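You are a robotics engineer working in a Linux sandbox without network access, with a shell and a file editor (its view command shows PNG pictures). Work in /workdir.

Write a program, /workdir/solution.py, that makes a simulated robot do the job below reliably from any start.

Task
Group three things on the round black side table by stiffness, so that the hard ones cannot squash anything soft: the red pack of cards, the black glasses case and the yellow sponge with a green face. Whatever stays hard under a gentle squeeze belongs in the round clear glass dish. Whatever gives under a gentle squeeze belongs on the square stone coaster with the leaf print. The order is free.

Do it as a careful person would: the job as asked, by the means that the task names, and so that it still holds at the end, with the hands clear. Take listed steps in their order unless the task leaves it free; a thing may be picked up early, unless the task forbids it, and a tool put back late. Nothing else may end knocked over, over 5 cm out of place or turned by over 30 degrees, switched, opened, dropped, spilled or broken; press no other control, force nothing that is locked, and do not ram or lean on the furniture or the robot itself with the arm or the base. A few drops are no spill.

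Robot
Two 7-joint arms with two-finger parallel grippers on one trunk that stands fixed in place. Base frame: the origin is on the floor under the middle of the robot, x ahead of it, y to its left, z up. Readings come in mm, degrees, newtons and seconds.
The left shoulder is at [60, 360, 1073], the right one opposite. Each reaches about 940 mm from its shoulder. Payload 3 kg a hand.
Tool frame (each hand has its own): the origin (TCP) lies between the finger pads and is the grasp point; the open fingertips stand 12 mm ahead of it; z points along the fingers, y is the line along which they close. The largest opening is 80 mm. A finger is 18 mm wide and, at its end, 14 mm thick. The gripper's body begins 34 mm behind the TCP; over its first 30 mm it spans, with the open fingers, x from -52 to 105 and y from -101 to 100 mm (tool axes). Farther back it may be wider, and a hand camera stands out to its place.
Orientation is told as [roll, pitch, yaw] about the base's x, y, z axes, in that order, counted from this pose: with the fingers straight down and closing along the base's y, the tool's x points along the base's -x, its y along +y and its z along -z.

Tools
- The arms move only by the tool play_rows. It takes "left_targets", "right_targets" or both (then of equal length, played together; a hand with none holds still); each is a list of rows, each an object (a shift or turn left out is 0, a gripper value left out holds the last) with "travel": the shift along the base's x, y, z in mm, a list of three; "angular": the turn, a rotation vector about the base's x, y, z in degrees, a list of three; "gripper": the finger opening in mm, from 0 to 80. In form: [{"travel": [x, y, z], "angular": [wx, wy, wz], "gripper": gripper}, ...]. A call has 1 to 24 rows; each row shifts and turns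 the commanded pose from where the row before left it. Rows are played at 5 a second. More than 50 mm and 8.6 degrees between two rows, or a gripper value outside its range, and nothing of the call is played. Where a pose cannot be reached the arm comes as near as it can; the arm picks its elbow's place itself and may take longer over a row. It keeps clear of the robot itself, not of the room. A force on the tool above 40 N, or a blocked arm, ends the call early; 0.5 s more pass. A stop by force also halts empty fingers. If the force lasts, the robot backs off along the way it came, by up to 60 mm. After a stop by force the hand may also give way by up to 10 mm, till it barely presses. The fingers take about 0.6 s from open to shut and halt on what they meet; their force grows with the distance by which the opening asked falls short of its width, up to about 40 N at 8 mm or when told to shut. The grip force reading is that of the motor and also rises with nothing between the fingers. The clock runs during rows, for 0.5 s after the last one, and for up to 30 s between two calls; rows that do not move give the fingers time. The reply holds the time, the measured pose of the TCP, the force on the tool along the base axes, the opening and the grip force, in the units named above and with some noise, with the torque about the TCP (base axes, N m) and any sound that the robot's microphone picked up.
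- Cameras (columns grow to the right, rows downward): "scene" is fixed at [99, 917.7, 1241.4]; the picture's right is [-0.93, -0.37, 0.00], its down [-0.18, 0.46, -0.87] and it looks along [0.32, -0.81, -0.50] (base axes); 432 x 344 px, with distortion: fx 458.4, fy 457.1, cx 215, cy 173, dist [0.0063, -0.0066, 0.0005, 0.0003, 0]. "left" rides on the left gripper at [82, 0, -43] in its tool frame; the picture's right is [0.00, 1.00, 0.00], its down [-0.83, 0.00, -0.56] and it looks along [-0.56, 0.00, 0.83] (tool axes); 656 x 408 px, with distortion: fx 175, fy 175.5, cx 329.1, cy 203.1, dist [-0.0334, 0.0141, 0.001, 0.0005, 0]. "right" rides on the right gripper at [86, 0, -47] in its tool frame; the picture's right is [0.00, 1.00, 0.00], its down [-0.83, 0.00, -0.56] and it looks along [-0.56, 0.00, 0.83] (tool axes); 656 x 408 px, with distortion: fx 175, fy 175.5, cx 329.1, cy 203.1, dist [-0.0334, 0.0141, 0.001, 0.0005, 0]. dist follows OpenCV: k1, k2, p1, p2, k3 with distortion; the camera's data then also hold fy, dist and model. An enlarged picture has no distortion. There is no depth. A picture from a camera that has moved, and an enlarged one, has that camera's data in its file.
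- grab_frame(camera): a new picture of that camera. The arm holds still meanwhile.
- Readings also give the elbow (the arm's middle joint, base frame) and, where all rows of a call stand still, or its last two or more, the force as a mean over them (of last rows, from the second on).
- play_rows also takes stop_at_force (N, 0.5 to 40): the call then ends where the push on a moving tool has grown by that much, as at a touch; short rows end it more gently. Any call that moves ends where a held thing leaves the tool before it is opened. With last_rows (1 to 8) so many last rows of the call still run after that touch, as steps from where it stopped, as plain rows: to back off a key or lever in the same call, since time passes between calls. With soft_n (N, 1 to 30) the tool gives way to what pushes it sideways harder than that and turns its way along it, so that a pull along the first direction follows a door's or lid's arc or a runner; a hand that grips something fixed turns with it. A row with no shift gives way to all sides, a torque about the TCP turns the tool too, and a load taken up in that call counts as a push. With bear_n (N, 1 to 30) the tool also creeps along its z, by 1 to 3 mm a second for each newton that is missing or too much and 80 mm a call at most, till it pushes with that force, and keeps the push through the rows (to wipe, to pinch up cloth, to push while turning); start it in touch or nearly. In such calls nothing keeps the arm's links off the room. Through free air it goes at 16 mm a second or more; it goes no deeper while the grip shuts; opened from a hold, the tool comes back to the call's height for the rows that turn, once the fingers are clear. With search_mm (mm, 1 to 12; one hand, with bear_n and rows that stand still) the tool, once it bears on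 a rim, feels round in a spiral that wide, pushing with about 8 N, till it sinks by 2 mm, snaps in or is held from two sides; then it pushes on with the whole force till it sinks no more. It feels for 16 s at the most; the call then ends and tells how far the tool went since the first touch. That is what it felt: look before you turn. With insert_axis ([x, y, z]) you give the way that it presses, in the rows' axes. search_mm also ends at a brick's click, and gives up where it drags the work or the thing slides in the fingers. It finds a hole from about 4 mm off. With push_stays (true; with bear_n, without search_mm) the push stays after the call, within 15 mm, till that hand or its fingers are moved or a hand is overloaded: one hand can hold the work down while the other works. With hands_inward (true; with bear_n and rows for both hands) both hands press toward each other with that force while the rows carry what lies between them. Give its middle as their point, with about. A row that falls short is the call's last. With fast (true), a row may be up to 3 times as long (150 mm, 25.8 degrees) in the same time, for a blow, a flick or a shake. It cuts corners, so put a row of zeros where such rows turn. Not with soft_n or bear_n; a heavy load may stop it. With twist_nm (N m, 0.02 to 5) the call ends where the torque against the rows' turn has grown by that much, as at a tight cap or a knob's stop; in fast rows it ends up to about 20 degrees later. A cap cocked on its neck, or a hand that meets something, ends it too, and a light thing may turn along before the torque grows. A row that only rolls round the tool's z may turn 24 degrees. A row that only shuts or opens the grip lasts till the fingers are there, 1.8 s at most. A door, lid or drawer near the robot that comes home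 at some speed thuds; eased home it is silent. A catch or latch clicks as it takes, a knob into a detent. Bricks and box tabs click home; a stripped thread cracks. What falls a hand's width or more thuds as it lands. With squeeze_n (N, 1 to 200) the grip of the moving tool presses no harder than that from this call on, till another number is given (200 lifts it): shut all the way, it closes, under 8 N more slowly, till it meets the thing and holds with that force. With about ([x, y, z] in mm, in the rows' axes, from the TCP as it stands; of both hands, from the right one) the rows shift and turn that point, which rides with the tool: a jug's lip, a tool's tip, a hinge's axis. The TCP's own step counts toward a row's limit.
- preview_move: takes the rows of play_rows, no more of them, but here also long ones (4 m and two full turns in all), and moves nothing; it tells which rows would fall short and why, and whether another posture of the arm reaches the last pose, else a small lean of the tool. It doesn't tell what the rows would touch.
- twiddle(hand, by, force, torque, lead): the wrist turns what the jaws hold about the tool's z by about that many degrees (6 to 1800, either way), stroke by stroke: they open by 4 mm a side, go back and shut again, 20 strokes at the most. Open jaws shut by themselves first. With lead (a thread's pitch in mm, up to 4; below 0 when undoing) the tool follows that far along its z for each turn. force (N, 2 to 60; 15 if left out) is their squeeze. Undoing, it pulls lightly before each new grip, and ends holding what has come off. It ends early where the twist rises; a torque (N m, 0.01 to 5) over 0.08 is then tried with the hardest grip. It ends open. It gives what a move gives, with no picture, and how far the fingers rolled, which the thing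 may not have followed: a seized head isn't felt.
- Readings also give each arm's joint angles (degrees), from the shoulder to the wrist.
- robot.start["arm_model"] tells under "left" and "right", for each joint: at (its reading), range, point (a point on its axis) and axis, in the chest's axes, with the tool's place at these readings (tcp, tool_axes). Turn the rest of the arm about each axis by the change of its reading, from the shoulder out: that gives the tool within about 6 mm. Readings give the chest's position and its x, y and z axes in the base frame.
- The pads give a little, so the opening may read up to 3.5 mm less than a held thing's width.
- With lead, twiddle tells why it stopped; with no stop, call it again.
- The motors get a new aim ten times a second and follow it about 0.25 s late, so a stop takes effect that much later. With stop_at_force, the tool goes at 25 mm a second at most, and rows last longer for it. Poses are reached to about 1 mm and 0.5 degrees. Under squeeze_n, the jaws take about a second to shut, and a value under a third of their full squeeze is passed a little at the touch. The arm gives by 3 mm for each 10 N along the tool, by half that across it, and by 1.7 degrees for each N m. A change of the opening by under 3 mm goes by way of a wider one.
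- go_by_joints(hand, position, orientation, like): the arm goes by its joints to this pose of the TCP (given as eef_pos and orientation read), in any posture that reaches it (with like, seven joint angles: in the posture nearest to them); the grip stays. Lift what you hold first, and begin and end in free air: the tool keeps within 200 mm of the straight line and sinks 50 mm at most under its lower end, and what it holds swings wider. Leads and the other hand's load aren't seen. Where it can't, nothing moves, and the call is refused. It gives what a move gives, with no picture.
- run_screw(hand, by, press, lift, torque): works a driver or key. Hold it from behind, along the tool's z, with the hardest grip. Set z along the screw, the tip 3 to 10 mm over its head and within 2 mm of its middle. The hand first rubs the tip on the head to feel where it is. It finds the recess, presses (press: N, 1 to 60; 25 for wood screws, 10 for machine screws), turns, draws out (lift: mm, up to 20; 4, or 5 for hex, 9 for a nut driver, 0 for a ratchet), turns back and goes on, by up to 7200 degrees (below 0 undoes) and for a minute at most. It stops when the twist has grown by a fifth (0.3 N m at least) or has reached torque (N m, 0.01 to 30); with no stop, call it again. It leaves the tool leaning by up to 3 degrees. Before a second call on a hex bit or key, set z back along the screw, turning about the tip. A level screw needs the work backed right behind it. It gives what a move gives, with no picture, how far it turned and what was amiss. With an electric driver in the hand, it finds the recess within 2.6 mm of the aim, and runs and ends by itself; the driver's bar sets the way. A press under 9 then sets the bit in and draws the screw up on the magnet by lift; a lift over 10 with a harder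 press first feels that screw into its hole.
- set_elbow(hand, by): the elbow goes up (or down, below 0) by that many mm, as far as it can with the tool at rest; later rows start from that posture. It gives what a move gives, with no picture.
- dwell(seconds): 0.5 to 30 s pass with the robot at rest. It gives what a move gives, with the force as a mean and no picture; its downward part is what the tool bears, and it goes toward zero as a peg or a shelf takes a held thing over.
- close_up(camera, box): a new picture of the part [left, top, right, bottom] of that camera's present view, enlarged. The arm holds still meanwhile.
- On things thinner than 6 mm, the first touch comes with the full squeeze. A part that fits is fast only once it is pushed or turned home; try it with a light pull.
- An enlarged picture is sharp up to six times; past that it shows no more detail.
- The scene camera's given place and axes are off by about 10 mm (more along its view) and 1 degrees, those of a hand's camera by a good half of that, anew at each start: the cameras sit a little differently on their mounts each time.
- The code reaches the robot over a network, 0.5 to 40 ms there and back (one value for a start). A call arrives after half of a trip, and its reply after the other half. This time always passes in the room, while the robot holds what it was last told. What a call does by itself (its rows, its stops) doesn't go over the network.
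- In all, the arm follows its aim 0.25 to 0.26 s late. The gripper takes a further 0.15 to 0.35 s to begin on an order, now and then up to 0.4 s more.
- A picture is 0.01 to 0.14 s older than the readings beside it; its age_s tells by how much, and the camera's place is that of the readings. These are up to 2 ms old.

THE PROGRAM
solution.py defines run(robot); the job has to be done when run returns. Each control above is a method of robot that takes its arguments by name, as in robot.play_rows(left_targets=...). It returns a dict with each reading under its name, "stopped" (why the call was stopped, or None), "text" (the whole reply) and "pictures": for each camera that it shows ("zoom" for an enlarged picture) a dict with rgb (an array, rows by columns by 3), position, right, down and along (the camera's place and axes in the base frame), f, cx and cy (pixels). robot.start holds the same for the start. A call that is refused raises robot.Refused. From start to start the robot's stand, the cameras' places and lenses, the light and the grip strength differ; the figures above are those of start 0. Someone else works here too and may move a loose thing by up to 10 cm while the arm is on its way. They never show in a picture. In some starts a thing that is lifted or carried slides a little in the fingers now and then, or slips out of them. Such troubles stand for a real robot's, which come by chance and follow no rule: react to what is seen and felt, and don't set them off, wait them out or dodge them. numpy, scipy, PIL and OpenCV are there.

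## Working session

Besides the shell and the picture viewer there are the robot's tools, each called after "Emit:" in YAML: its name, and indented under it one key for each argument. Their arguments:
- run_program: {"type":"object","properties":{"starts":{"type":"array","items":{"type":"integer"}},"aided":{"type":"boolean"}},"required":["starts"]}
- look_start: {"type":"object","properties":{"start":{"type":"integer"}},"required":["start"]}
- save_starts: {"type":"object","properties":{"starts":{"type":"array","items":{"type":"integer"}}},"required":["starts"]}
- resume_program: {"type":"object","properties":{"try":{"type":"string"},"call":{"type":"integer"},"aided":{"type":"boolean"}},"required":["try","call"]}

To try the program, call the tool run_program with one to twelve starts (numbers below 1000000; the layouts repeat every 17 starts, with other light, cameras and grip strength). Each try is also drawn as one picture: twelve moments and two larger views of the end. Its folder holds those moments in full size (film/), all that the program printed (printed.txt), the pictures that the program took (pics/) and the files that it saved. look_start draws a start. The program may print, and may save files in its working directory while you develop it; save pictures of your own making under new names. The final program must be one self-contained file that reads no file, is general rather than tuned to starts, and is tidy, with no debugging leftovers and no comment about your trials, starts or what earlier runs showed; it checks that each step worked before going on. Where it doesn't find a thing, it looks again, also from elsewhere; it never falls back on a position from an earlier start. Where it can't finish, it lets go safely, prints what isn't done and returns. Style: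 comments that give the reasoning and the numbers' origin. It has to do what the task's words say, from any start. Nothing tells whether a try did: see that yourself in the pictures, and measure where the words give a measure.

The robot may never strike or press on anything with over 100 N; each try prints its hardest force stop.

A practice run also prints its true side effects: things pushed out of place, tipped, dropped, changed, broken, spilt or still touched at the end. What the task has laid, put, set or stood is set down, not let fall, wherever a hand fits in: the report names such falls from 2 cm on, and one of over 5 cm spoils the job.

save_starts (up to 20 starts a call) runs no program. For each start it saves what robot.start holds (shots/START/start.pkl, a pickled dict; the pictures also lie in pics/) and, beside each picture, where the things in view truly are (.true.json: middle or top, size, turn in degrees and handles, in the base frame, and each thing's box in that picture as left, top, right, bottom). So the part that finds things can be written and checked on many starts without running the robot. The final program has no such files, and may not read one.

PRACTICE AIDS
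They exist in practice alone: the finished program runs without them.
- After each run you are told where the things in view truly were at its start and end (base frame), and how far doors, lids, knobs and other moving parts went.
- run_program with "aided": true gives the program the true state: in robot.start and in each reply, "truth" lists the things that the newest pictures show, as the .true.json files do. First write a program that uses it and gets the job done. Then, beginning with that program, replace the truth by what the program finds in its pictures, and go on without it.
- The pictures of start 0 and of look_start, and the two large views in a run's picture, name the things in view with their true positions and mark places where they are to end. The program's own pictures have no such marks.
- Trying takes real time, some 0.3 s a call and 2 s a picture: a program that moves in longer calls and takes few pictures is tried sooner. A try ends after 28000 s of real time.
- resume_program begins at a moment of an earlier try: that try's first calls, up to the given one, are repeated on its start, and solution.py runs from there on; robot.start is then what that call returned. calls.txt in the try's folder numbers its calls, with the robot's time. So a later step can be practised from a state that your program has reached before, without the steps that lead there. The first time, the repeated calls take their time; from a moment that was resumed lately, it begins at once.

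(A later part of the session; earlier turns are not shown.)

```bash
cd /workdir; grep -v "survey\|look_over\|    pack\|    glass\|    stone" runs/009_start27/dbg.txt | cut -c1-150 | head -64
```

```text
UPDATE 6 views; middle [586.1  25.9 536.8] missing [] cpu 1.3
    sponge [542.5  93.5 558.3] yaw 45 tilt 0 sup 0.83  ERR [-1.5 -0.5  1.3] true yaw None tilt None
  21 approach sponge r [ 429.  -362.1  852.6] [ 0. -0.  0.] gap 79.9 F [0.0, 1.4, 0.1] t 47.0  
  22 approach sponge l [542.5  94.5 680.3] [  -0.   -0. -135.] gap 80.0 F [0.5, -1.0, -0.1] t 51.1  
  23 approach sponge l [541.8  93.  611.1] [   0.    0. -135.] gap 80.0 F [1.0, -0.2, -0.3] t 52.3  
  25 approach sponge l [544.   93.3 611. ] [  -0.    0. -135.] gap 80.0 F [0.9, -0.5, -0.8] t 53.4  
  26 approach sponge l [545.8  93.8 564.5] [  -0.    0. -135.] gap 80.0 F [-0.1, 1.3, 0.4] t 56.0  
GRASP [543.6  92.9 564.3]     sponge [543.6  92.9 558.3] yaw 45 tilt 0 sup 0.76  ERR [-0.4 -1.1  1.3] true yaw None tilt None
  27 squeeze sponge l [545.9  93.8 564.6] [  -0.    0. -135.] gap 54.7 F [-0.8, 0.1, 0.8] t 59.8 2 
  28 squeeze sponge l [545.9  93.8 564.7] [  -0.    0. -135.] gap 54.7 F [-0.9, -0.6, 0.3] t 61.5 5 
  29 squeeze sponge l [545.9  93.8 565.1] [  -0.    0. -135.] gap 49.7 F [-0.3, -0.3, 0.1] t 63.2 8 
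PRINT The sponge stays hard: 55 mm at 2 N, 50 mm at 8 N.
  30 squeeze sponge l [546.1  93.7 565.1] [  -0.    0. -135.] gap 32.3 F [0.0, 0.0, 2.6] t 64.6 25 
  31 transport sponge l [543.3  95.4 623.8] [   0.   -0. -135.] gap 22.2 F [-0.3, -0.4, 0.4] t 66.9  
  32 transport sponge l [510.8 105.7 625.4] [ -12.    0. -110.] gap 22.1 F [0.9, 0.2, 0.5] t 68.6  
  34 set_down l [511.6 104.7 570. ] [ -12.    0. -110.] gap 22.5 F [-0.4, -0.1, 1.5] t 72.6  stopped in row 17 (left hand): the force on the tool chan
TOUCH early -0.8 planned [510.9 105.8 570.8]
  35 withdraw l [511.6 104.7 569.9] [ -12.    0. -110.] gap 62.7 F [-0.3, 0.0, 0.1] t 74.1  
  36 withdraw l [520.7 101.4 619.8] [ -12.    0. -110.] gap 62.7 F [0.3, 0.6, -0.8] t 75.9  
  37 withdraw l [520.9 102.9 667.6] [ -12.    0. -110.] gap 62.7 F [-0.5, -0.1, 0.0] t 77.0  
  38 withdraw l [521.  102.9 667.6] [ -12.    0. -110.] gap 79.9 F [-1.0, -0.8, -0.2] t 78.0  
UPDATE 3 views; middle [586.1  25.9 536.8] missing [] cpu 0.7
    sponge [516.4 101.2 562.5] yaw 75 tilt 0 sup 0.88  ERR [-0.6  0.2  3.5] true yaw None tilt None
  45 approach pack of cards l [427.1 361.4 851.1] [-0. -0. -0.] gap 79.9 F [0.6, -0.7, 0.1] t 90.7  
  46 approach pack of cards r [651.4 -90.9 682.6] [ 0.  0. 45.] gap 79.9 F [-1.0, 0.2, 0.0] t 93.4  
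  47 approach pack of cards r [652.8 -94.2 609.7] [-0. -0. 45.] gap 79.9 F [-0.3, -0.2, 0.7] t 94.5  
  49 approach pack of cards r [653.2 -96.5 610.4] [-0. -0. 45.] gap 79.9 F [-0.4, 0.5, 0.0] t 95.7  
  50 approach pack of cards r [651.9 -97.  550.7] [ 0.  0. 45.] gap 79.9 F [0.7, 0.2, -0.6] t 98.8  
  51 squeeze pack of cards r [651.8 -97.  550.8] [ 0. -0. 45.] gap 66.1 F [0.2, -0.3, -0.6] t 102.1 2 
  52 squeeze pack of cards r [651.9 -97.  550.8] [ 0. -0. 45.] gap 66.1 F [-0.6, 0.2, 0.0] t 103.9 5 
  53 squeeze pack of cards r [651.9 -97.  550.8] [ 0. -0. 45.] gap 66.0 F [0.2, 0.2, 0.3] t 105.6 8 
PRINT The pack of cards stays hard: 66 mm at 2 N, 66 mm at 8 N.
  54 squeeze pack of cards r [651.9 -97.  550.8] [ 0. -0. 45.] gap 65.9 F [-0.2, 0.5, 0.3] t 107.0 25 
  55 transport pack of cards r [653.6 -95.9 621.1] [ 0.  0. 45.] gap 65.9 F [1.1, -0.9, -1.1] t 109.1  
  56 transport pack of cards r [575.1  80.4 621.5] [16. -0. 70.] gap 65.9 F [-0.1, 0.4, -1.2] t 111.9  
  58 set_down r [574.1  80.5 577.8] [16.  0. 70.] gap 65.9 F [0.2, 0.1, -0.1] t 115.3  stopped in row 14 (right hand): the force on the tool changed b
TOUCH early -6.0 planned [574.   81.  583.8]
  59 withdraw r [573.3  80.  576.8] [16.  0. 70.] gap 73.5 F [-0.2, -0.6, -0.2] t 116.7  
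  60 withdraw r [587.6  75.4 625.5] [16.  0. 70.] gap 73.5 F [-0.2, -0.7, 0.7] t 118.6  
  61 withdraw r [590.1  75.4 666.4] [16. -0. 70.] gap 73.5 F [0.3, -0.8, -0.7] t 119.7  
  62 withdraw r [590.   75.4 665.3] [16. -0. 70.] gap 79.8 F [0.6, 0.7, -0.9] t 120.7  
UPDATE 3 views; middle [586.1  25.9 536.8] missing [] cpu 0.9
    sponge [515.6 101.2 562.5] yaw 74 tilt 0 sup 0.65  ERR [-1.4  0.2  3.5] true yaw None tilt None
  69 approach glasses case r [ 430.3 -360.7  850. ] [ 1. -0.  1.] gap 79.8 F [-0.4, -0.6, 0.8] t 130.6  
  70 approach glasses case l [702.   36.8 693.6] [   5.    0. -105.] gap 79.9 F [0.6, -0.8, 0.0] t 134.2  
  71 approach glasses case l [702.5  36.  619.2] [   5.    0. -105.] gap 79.9 F [0.5, -0.1, 0.0] t 135.3  
  73 approach glasses case l [706.   32.9 620.7] [   5.    0. -105.] gap 79.9 F [1.0, 0.0, -0.5] t 136.4  
  74 approach glasses case l [711.2  32.2 561.8] [   5.    0. -105.] gap 79.9 F [-0.5, 0.3, 0.6] t 139.5  
  75 squeeze glasses case l [711.4  32.1 562.1] [   5.    0. -105.] gap 72.2 F [0.9, -0.2, 0.3] t 141.8 2 
  76 squeeze glasses case l [711.1  33.2 562. ] [   5.    0. -105.] gap 71.7 F [0.5, -0.2, 0.5] t 143.6 5 
  77 squeeze glasses case l [711.2  33.1 562. ] [   5.    0. -105.] gap 71.4 F [0.0, 0.7, 0.5] t 145.3 8 
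PRINT The glasses case stays hard: 72 mm at 2 N, 71 mm at 8 N.
  78 squeeze glasses case l [711.2  33.1 562. ] [   5.    0. -105.] gap 69.0 F [-0.4, 0.2, 1.2] t 146.7 25 
  79 transport glasses case l [710.4  31.8 635. ] [   5.    0. -105.] gap 69.0 F [0.1, 1.2, -0.5] t 148.8  
  80 transport glasses case l [496.  102.4 637.2] [   0.    0. -100.] gap 69.0 F [-0.7, 0.2, -0.8] t 152.0  
  82 set_down l [497.3 102.6 601.5] [   0.    0. -100.] gap 69.0 F [-0.9, 0.1, -0.3] t 154.8  stopped in row 11 (left hand): the force on the tool cha
TOUCH early -2.0 planned [496.  102.4 603.5]
  83 withdraw l [497.  102.7 601.7] [   0.    0. -100.] gap 80.0 F [-2.4, -0.7, 0.9] t 156.2  
  84 withdraw l [497.9 102.2 650.2] [   0.    0. -100.] gap 80.2 F [0.7, -1.1, 0.7] t 158.1  
  85 withdraw l [497.4 101.1 665.8] [   0.    0. -100.] gap 80.2 F [0.2, -0.4, 0.1] t 159.1  
  86 withdraw l [497.4 101.1 665.9] [   0.    0. -100.] gap 80.2 F [0.4, -0.9, -0.3] t 159.8  
UPDATE 3 views; middle [586.1  25.9 536.8] missing ['sponge'] cpu 3.0
    sponge [515.6 101.2 562.5] yaw 74 tilt 0 sup 0.65  ERR [-6.4  0.2  5.5] true yaw None tilt None
UPDATE 6 views; middle [586.1  25.9 536.8] missing ['sponge'] cpu 1.4
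```

View /workdir/runs/009_start27/film.png

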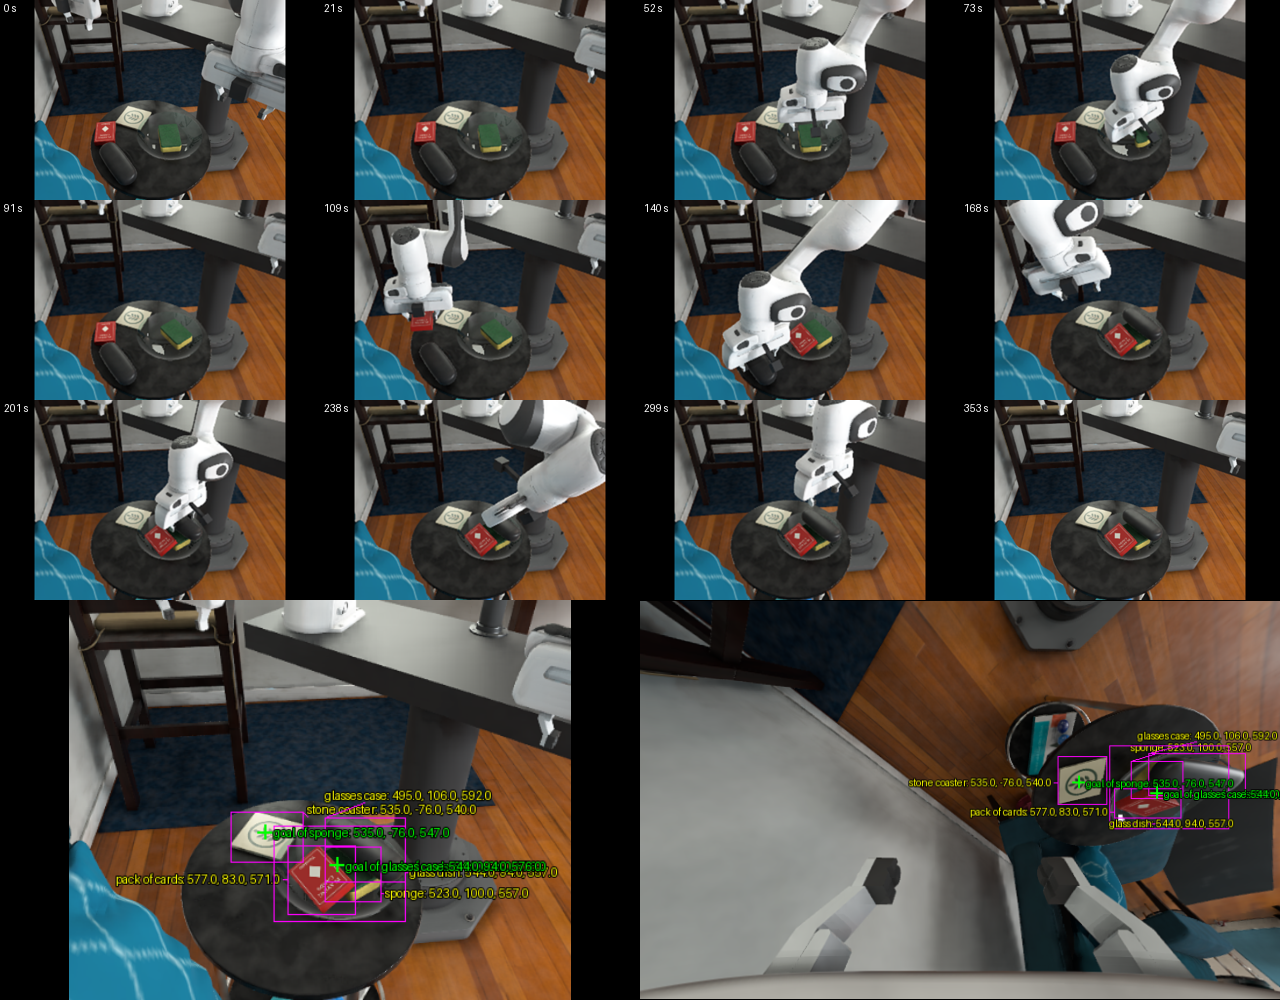

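```bash
cd /workdir && grep -v "survey\|look_over\|    pack\|    glass\|    stone\|withdraw" runs/009_start21/dbg.txt | cut -c1-140 | grep -v "cards\|glasses\|UPDATE" | awk '!/approach/ || /stopped/' | head -70; for n in sponge pack glasses; do echo $n; for r in runs/007_* runs/009_*; do grep "squeeze $n" $r/dbg.txt | sed 's/.*gap \([0-9.]*\).*/\1/' | head -4 | tr '\n' ' '; echo -n "| "; done; echo; done
```

```text
    sponge [507.1 128.6 561.7] yaw 45 tilt 1 sup 0.84  ERR [-0.9 -0.4  4.7] true yaw None tilt None
GRASP [510.3 129.  567.7]     sponge [510.4 129.2 561.7] yaw 45 tilt 1 sup 0.87  ERR [2.4 0.2 4.7] true yaw None tilt None
  27 squeeze sponge l [510.4 128.3 569. ] [  -1.    1. -135.] gap 59.4 F [-0.3, -0.2, 1.2] t 59.7 2 
  28 squeeze sponge l [510.3 128.3 569.2] [  -1.    1. -135.] gap 57.6 F [0.1, 0.2, 1.2] t 61.5 5 
  29 squeeze sponge l [510.3 128.4 569.3] [  -1.    1. -135.] gap 51.4 F [-0.2, 0.9, 0.7] t 63.2 8 
PRINT The sponge gives: 59 mm at 2 N, 51 mm at 8 N.
  30 transport sponge l [508.6 127.5 619.3] [  -0.    1. -135.] gap 46.2 F [0.7, 0.0, 0.1] t 64.7  
  31 transport sponge l [499.5 -42.  623.1] [   0.   -0. -163.] gap 42.8 F [0.1, 0.4, -0.5] t 67.2  
  33 set_down l [499.7 -41.5 574.5] [   0.   -0. -163.] gap 42.9 F [0.3, 0.2, 0.9] t 70.7  stopped in row 15 (left hand): the force on the t
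TOUCH early 6.7 planned [499.1 -40.9 567.8]
    sponge [499.3 -43.1 572.2] yaw 16 tilt 21 sup 0.80  ERR [ 0.3 -1.1 11.2] true yaw None tilt None
GRASP [494.8 -47.9 579.6]     sponge [493.7 -45.2 572.2] yaw 22 tilt 21 sup 0.51  ERR [-5.3 -3.2 11.2] true yaw None tilt None
  51 squeeze sponge r [494.4 -47.7 580.9] [21.  0. 22.] gap 34.9 F [0.6, -0.7, -0.3] t 104.0 2 
  52 squeeze sponge r [494.4 -47.6 580.6] [21.  0. 22.] gap 21.9 F [-0.3, -0.7, 1.4] t 106.5 5 
  53 squeeze sponge r [494.8 -47.8 580.7] [21.  0. 22.] gap 14.5 F [0.1, 0.1, 0.5] t 108.2 8 
PRINT The sponge needs another try: the fingers closed to 35 mm instead of 64.
  54 let_go r [494.8 -47.8 580.7] [21.  0. 22.] gap 14.5 F [1.3, -1.4, 1.1] t 109.7  
  55 let_go r [494.9 -48.4 579.8] [21.  0. 22.] gap 14.5 F [0.1, -0.5, 2.1] t 110.7  stopped in row 2 (right hand): the force on the tool ch
    sponge [487.1 -17.6 572.2] yaw 20 tilt 21 sup 0.77  ERR [-1.9  0.4 11.2] true yaw None tilt None
GRASP [484.5 -22.8 579.6]     sponge [483.2 -20.2 572.2] yaw 26 tilt 21 sup 0.47  ERR [-5.8 -2.2 11.2] true yaw None tilt None
  71 squeeze sponge r [486.  -22.4 580.5] [21.  1. 25.] gap 39.3 F [0.0, -0.6, 0.4] t 135.6 2 
  72 squeeze sponge r [486.4 -22.1 581. ] [21.  1. 26.] gap 28.9 F [-0.6, -2.0, 0.2] t 137.3 5 
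  73 squeeze sponge r [485.9 -22.3 581.2] [21.  0. 25.] gap 20.7 F [0.2, -2.3, 1.1] t 139.0 8 
PRINT The sponge needs another try: the fingers closed to 39 mm instead of 64.
  74 let_go r [485.5 -22.6 580.9] [21.  0. 25.] gap 17.4 F [0.0, -2.7, 1.0] t 141.0  
  75 let_go r [485.7 -23.7 578.9] [21.  0. 25.] gap 17.4 F [0.9, -2.3, 1.9] t 142.1  stopped in row 3 (right hand): the force on the tool ch
    sponge [478.9  -4.2 566.7] yaw -3 tilt 4 sup 0.81  ERR [-1.1  0.8  5.7] true yaw None tilt None
  98 set_down r [476.8 153.  569.5] [16.  0. 50.] gap 65.8 F [-0.4, -0.1, 0.1] t 178.8  stopped in row 16 (right hand): the force on the too
TOUCH early 1.0 planned [478.5 153.4 568.5]
    sponge [479.   -4.2 566.7] yaw -3 tilt 4 sup 0.82  ERR [-1.   0.8  5.7] true yaw None tilt None
GRASP [496.1 -10.1 578.6]     sponge [476.1  -5.  566.7] yaw -2 tilt 4 sup 0.85  ERR [-3.9 -0.   5.7] true yaw None tilt None
  114 squeeze sponge r [494.9 -11.  580.1] [18.  1. -3.] gap 46.0 F [-0.4, -2.1, 0.4] t 203.8 2 
  115 squeeze sponge r [495.1 -11.4 580.8] [19.  1. -3.] gap 28.8 F [0.1, -3.5, 1.3] t 205.6 5 
  116 squeeze sponge r [495.  -11.  580.6] [19.  1. -3.] gap 22.1 F [0.3, -1.6, 1.1] t 207.3 8 
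PRINT The sponge needs another try: the fingers closed to 46 mm instead of 64.
  117 let_go r [494.9 -10.9 580.5] [19.  1. -3.] gap 22.1 F [0.7, -2.3, 0.9] t 208.8  
  118 let_go r [495.5 -11.4 578.6] [19.  1. -3.] gap 22.1 F [-0.8, -1.7, 2.8] t 209.8  stopped in row 2 (right hand): the force on the tool 
    sponge [478.5   1.  566.7] yaw -6 tilt 4 sup 0.79  ERR [-1.5  0.   5.7] true yaw None tilt None
GRASP [482.2  -4.2 579. ]     sponge [482.4  -0.  566.7] yaw -6 tilt 4 sup 0.79  ERR [ 2.4 -1.   5.7] true yaw None tilt None
  134 squeeze sponge r [481.7  -3.4 580.3] [-19.  -1. 173.] gap 40.5 F [-1.3, -2.2, -0.6] t 238.4 2 
  135 squeeze sponge r [481.2  -3.4 580.3] [-19.  -1. 173.] gap 29.9 F [0.2, -2.4, 0.4] t 240.6 5 
  136 squeeze sponge r [480.8  -2.8 580.3] [-18.  -1. 173.] gap 21.2 F [-1.4, -1.2, 2.0] t 242.3 8 
PRINT The sponge needs another try: the fingers closed to 40 mm instead of 64.
  137 let_go r [480.9  -2.8 580.3] [-19.  -1. 173.] gap 21.2 F [0.0, -0.5, 1.0] t 243.8  
  138 let_go r [482.   -4.5 577.7] [-19.  -1. 174.] gap 21.3 F [-1.7, -1.0, 2.5] t 244.9  stopped in row 3 (right hand): the force on the to
    sponge [481.6   9.7 566.1] yaw -12 tilt 15 sup 0.78  ERR [-1.4  1.7  5.1] true yaw None tilt None
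GRASP [492.5   3.6 580. ]     sponge [485.    8.1 566.1] yaw -13 tilt 15 sup 0.84  ERR [2.  0.1 5.1] true yaw None tilt None
  154 squeeze sponge r [490.8   4.1 579.9] [-12.   7. 168.] gap 71.5 F [-0.4, 2.2, 1.1] t 277.1 2 
  155 squeeze sponge r [490.4   3.9 580.5] [-13.   7. 168.] gap 62.5 F [1.4, 2.3, 2.5] t 279.3 5 
  156 squeeze sponge r [490.7   4.5 581.3] [-12.   7. 168.] gap 54.2 F [0.0, 2.6, 3.8] t 281.1 8 
PRINT The sponge needs another try: the fingers closed to 72 mm instead of 64.
  157 let_go r [490.6   4.6 581.5] [-12.   7. 168.] gap 54.2 F [0.2, 3.2, 5.8] t 282.6  
  158 let_go r [491.8   4.5 583.1] [-13.   8. 168.] gap 51.1 F [-0.2, 2.4, 4.1] t 283.5  stopped in row 2 (right hand): the force on the too
    sponge [481.4   7.3 566.1] yaw -11 tilt 15 sup 0.76  ERR [-1.6  1.3  5.1] true yaw None tilt None
GRASP [485.2   2.5 578.8]     sponge [485.2   5.3 566.1] yaw -12 tilt 15 sup 0.83  ERR [ 2.2 -0.7  5.1] true yaw None tilt None
  178 squeeze sponge r [485.    2.2 580.4] [-13.  -3. 168.] gap 64.8 F [-0.5, 1.9, 2.5] t 318.6 2 
  179 squeeze sponge r [484.7   2.  580.8] [-12.  -2. 168.] gap 62.4 F [1.2, 1.8, 2.4] t 320.3 5 
  180 squeeze sponge r [484.4   2.5 581.4] [-13.  -3. 168.] gap 55.4 F [0.0, 3.5, 5.9] t 322.7 8 
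  181 transport sponge r [484.5   0.1 638.6] [-13.  -3. 168.] gap 38.5 F [0.6, -0.9, 0.1] t 324.2  
  182 transport sponge r [500.8 -39.9 638.9] [   0.  -10. -163.] gap 0.0 F [-1.3, 1.2, 0.3] t 326.5  
PRINT The sponge needs another try: it slipped out of the fingers.
  183 let_go r [500.9 -39.9 638.9] [   0.  -10. -163.] gap 0.0 F [0.0, -0.1, 0.2] t 328.0  
    sponge [484.2  -8.5 566.8] yaw -10 tilt 1 sup 0.83  ERR [-0.8  0.5  5.8] true yaw None tilt None
  207 set_down l [532.7 113.7 582.5] [   0.    0. -130.] gap 69.4 F [1.2, -1.3, -0.8] t 369.8  stopped in row 13 (left hand): the force on t
TOUCH early -1.8 planned [533.7 114.8 584.3]
    sponge [485.   -9.3 566.8] yaw -10 tilt 1 sup 0.78  ERR [ 0.  -0.3  5.8] true yaw None tilt None
PRINT Done: the sponge rests in its place, the stone coaster.
sponge
61.0 54.0 48.5 | 61.6 54.9 45.1 | 61.4 56.7 49.4 | 59.1 52.3 49.3 | 59.5 55.2 49.7 | 62.4 57.4 49.9 | 62.0 55.7 48.2 | 59.4 57.6 51.4 34.9 | 59.2 55.9 50.7 | 60.6 55.5 45.7 61.2 | 61.8 59.2 47.4 | 60.9 56.3 47.3 | 61.4 56.7 50.2 | 54.7 54.7 49.7 32.3 | 61.5 53.7 49.4 | 
pack
65.9 65.9 65.8 65.7 | 65.9 65.9 65.8 65.8 | 66.0 66.0 65.9 65.5 | 66.0 66.0 65.9 66.0 | 66.1 66.0 66.0 65.7 | 66.0 66.0 65.9 65.6 | 66.1 66.1 66.0 65.7 | 65.9 65.9 65.8 65.8 | 66.3 66.3 66.2 65.6 | 66.0 65.9 65.9 65.8 | 65.6 65.6 65.6 65.9 | 66.1 66.1 66.0 65.7 | 65.9 65.8 65.8 66.0 | 66.1 66.1 66.0 65.9 | 66.3 66.3 66.2 65.7 | 
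glasses
74.4 71.7 71.7 69.8 | 71.9 71.9 71.1 69.5 | 72.2 71.5 71.0 69.2 | 71.4 71.4 70.8 68.8 | 72.0 71.5 70.9 69.2 | 72.2 72.2 71.3 69.6 | 72.3 72.3 71.7 69.9 | 72.1 72.1 71.4 69.4 | 71.7 71.7 71.3 68.5 | 72.3 71.9 71.2 69.8 | 71.7 71.8 71.2 69.2 | 72.2 71.7 71.0 69.3 | 72.1 72.1 71.3 69.0 | 72.2 71.7 71.4 69.0 | 72.3 72.3 71.4 69.2 | 
```

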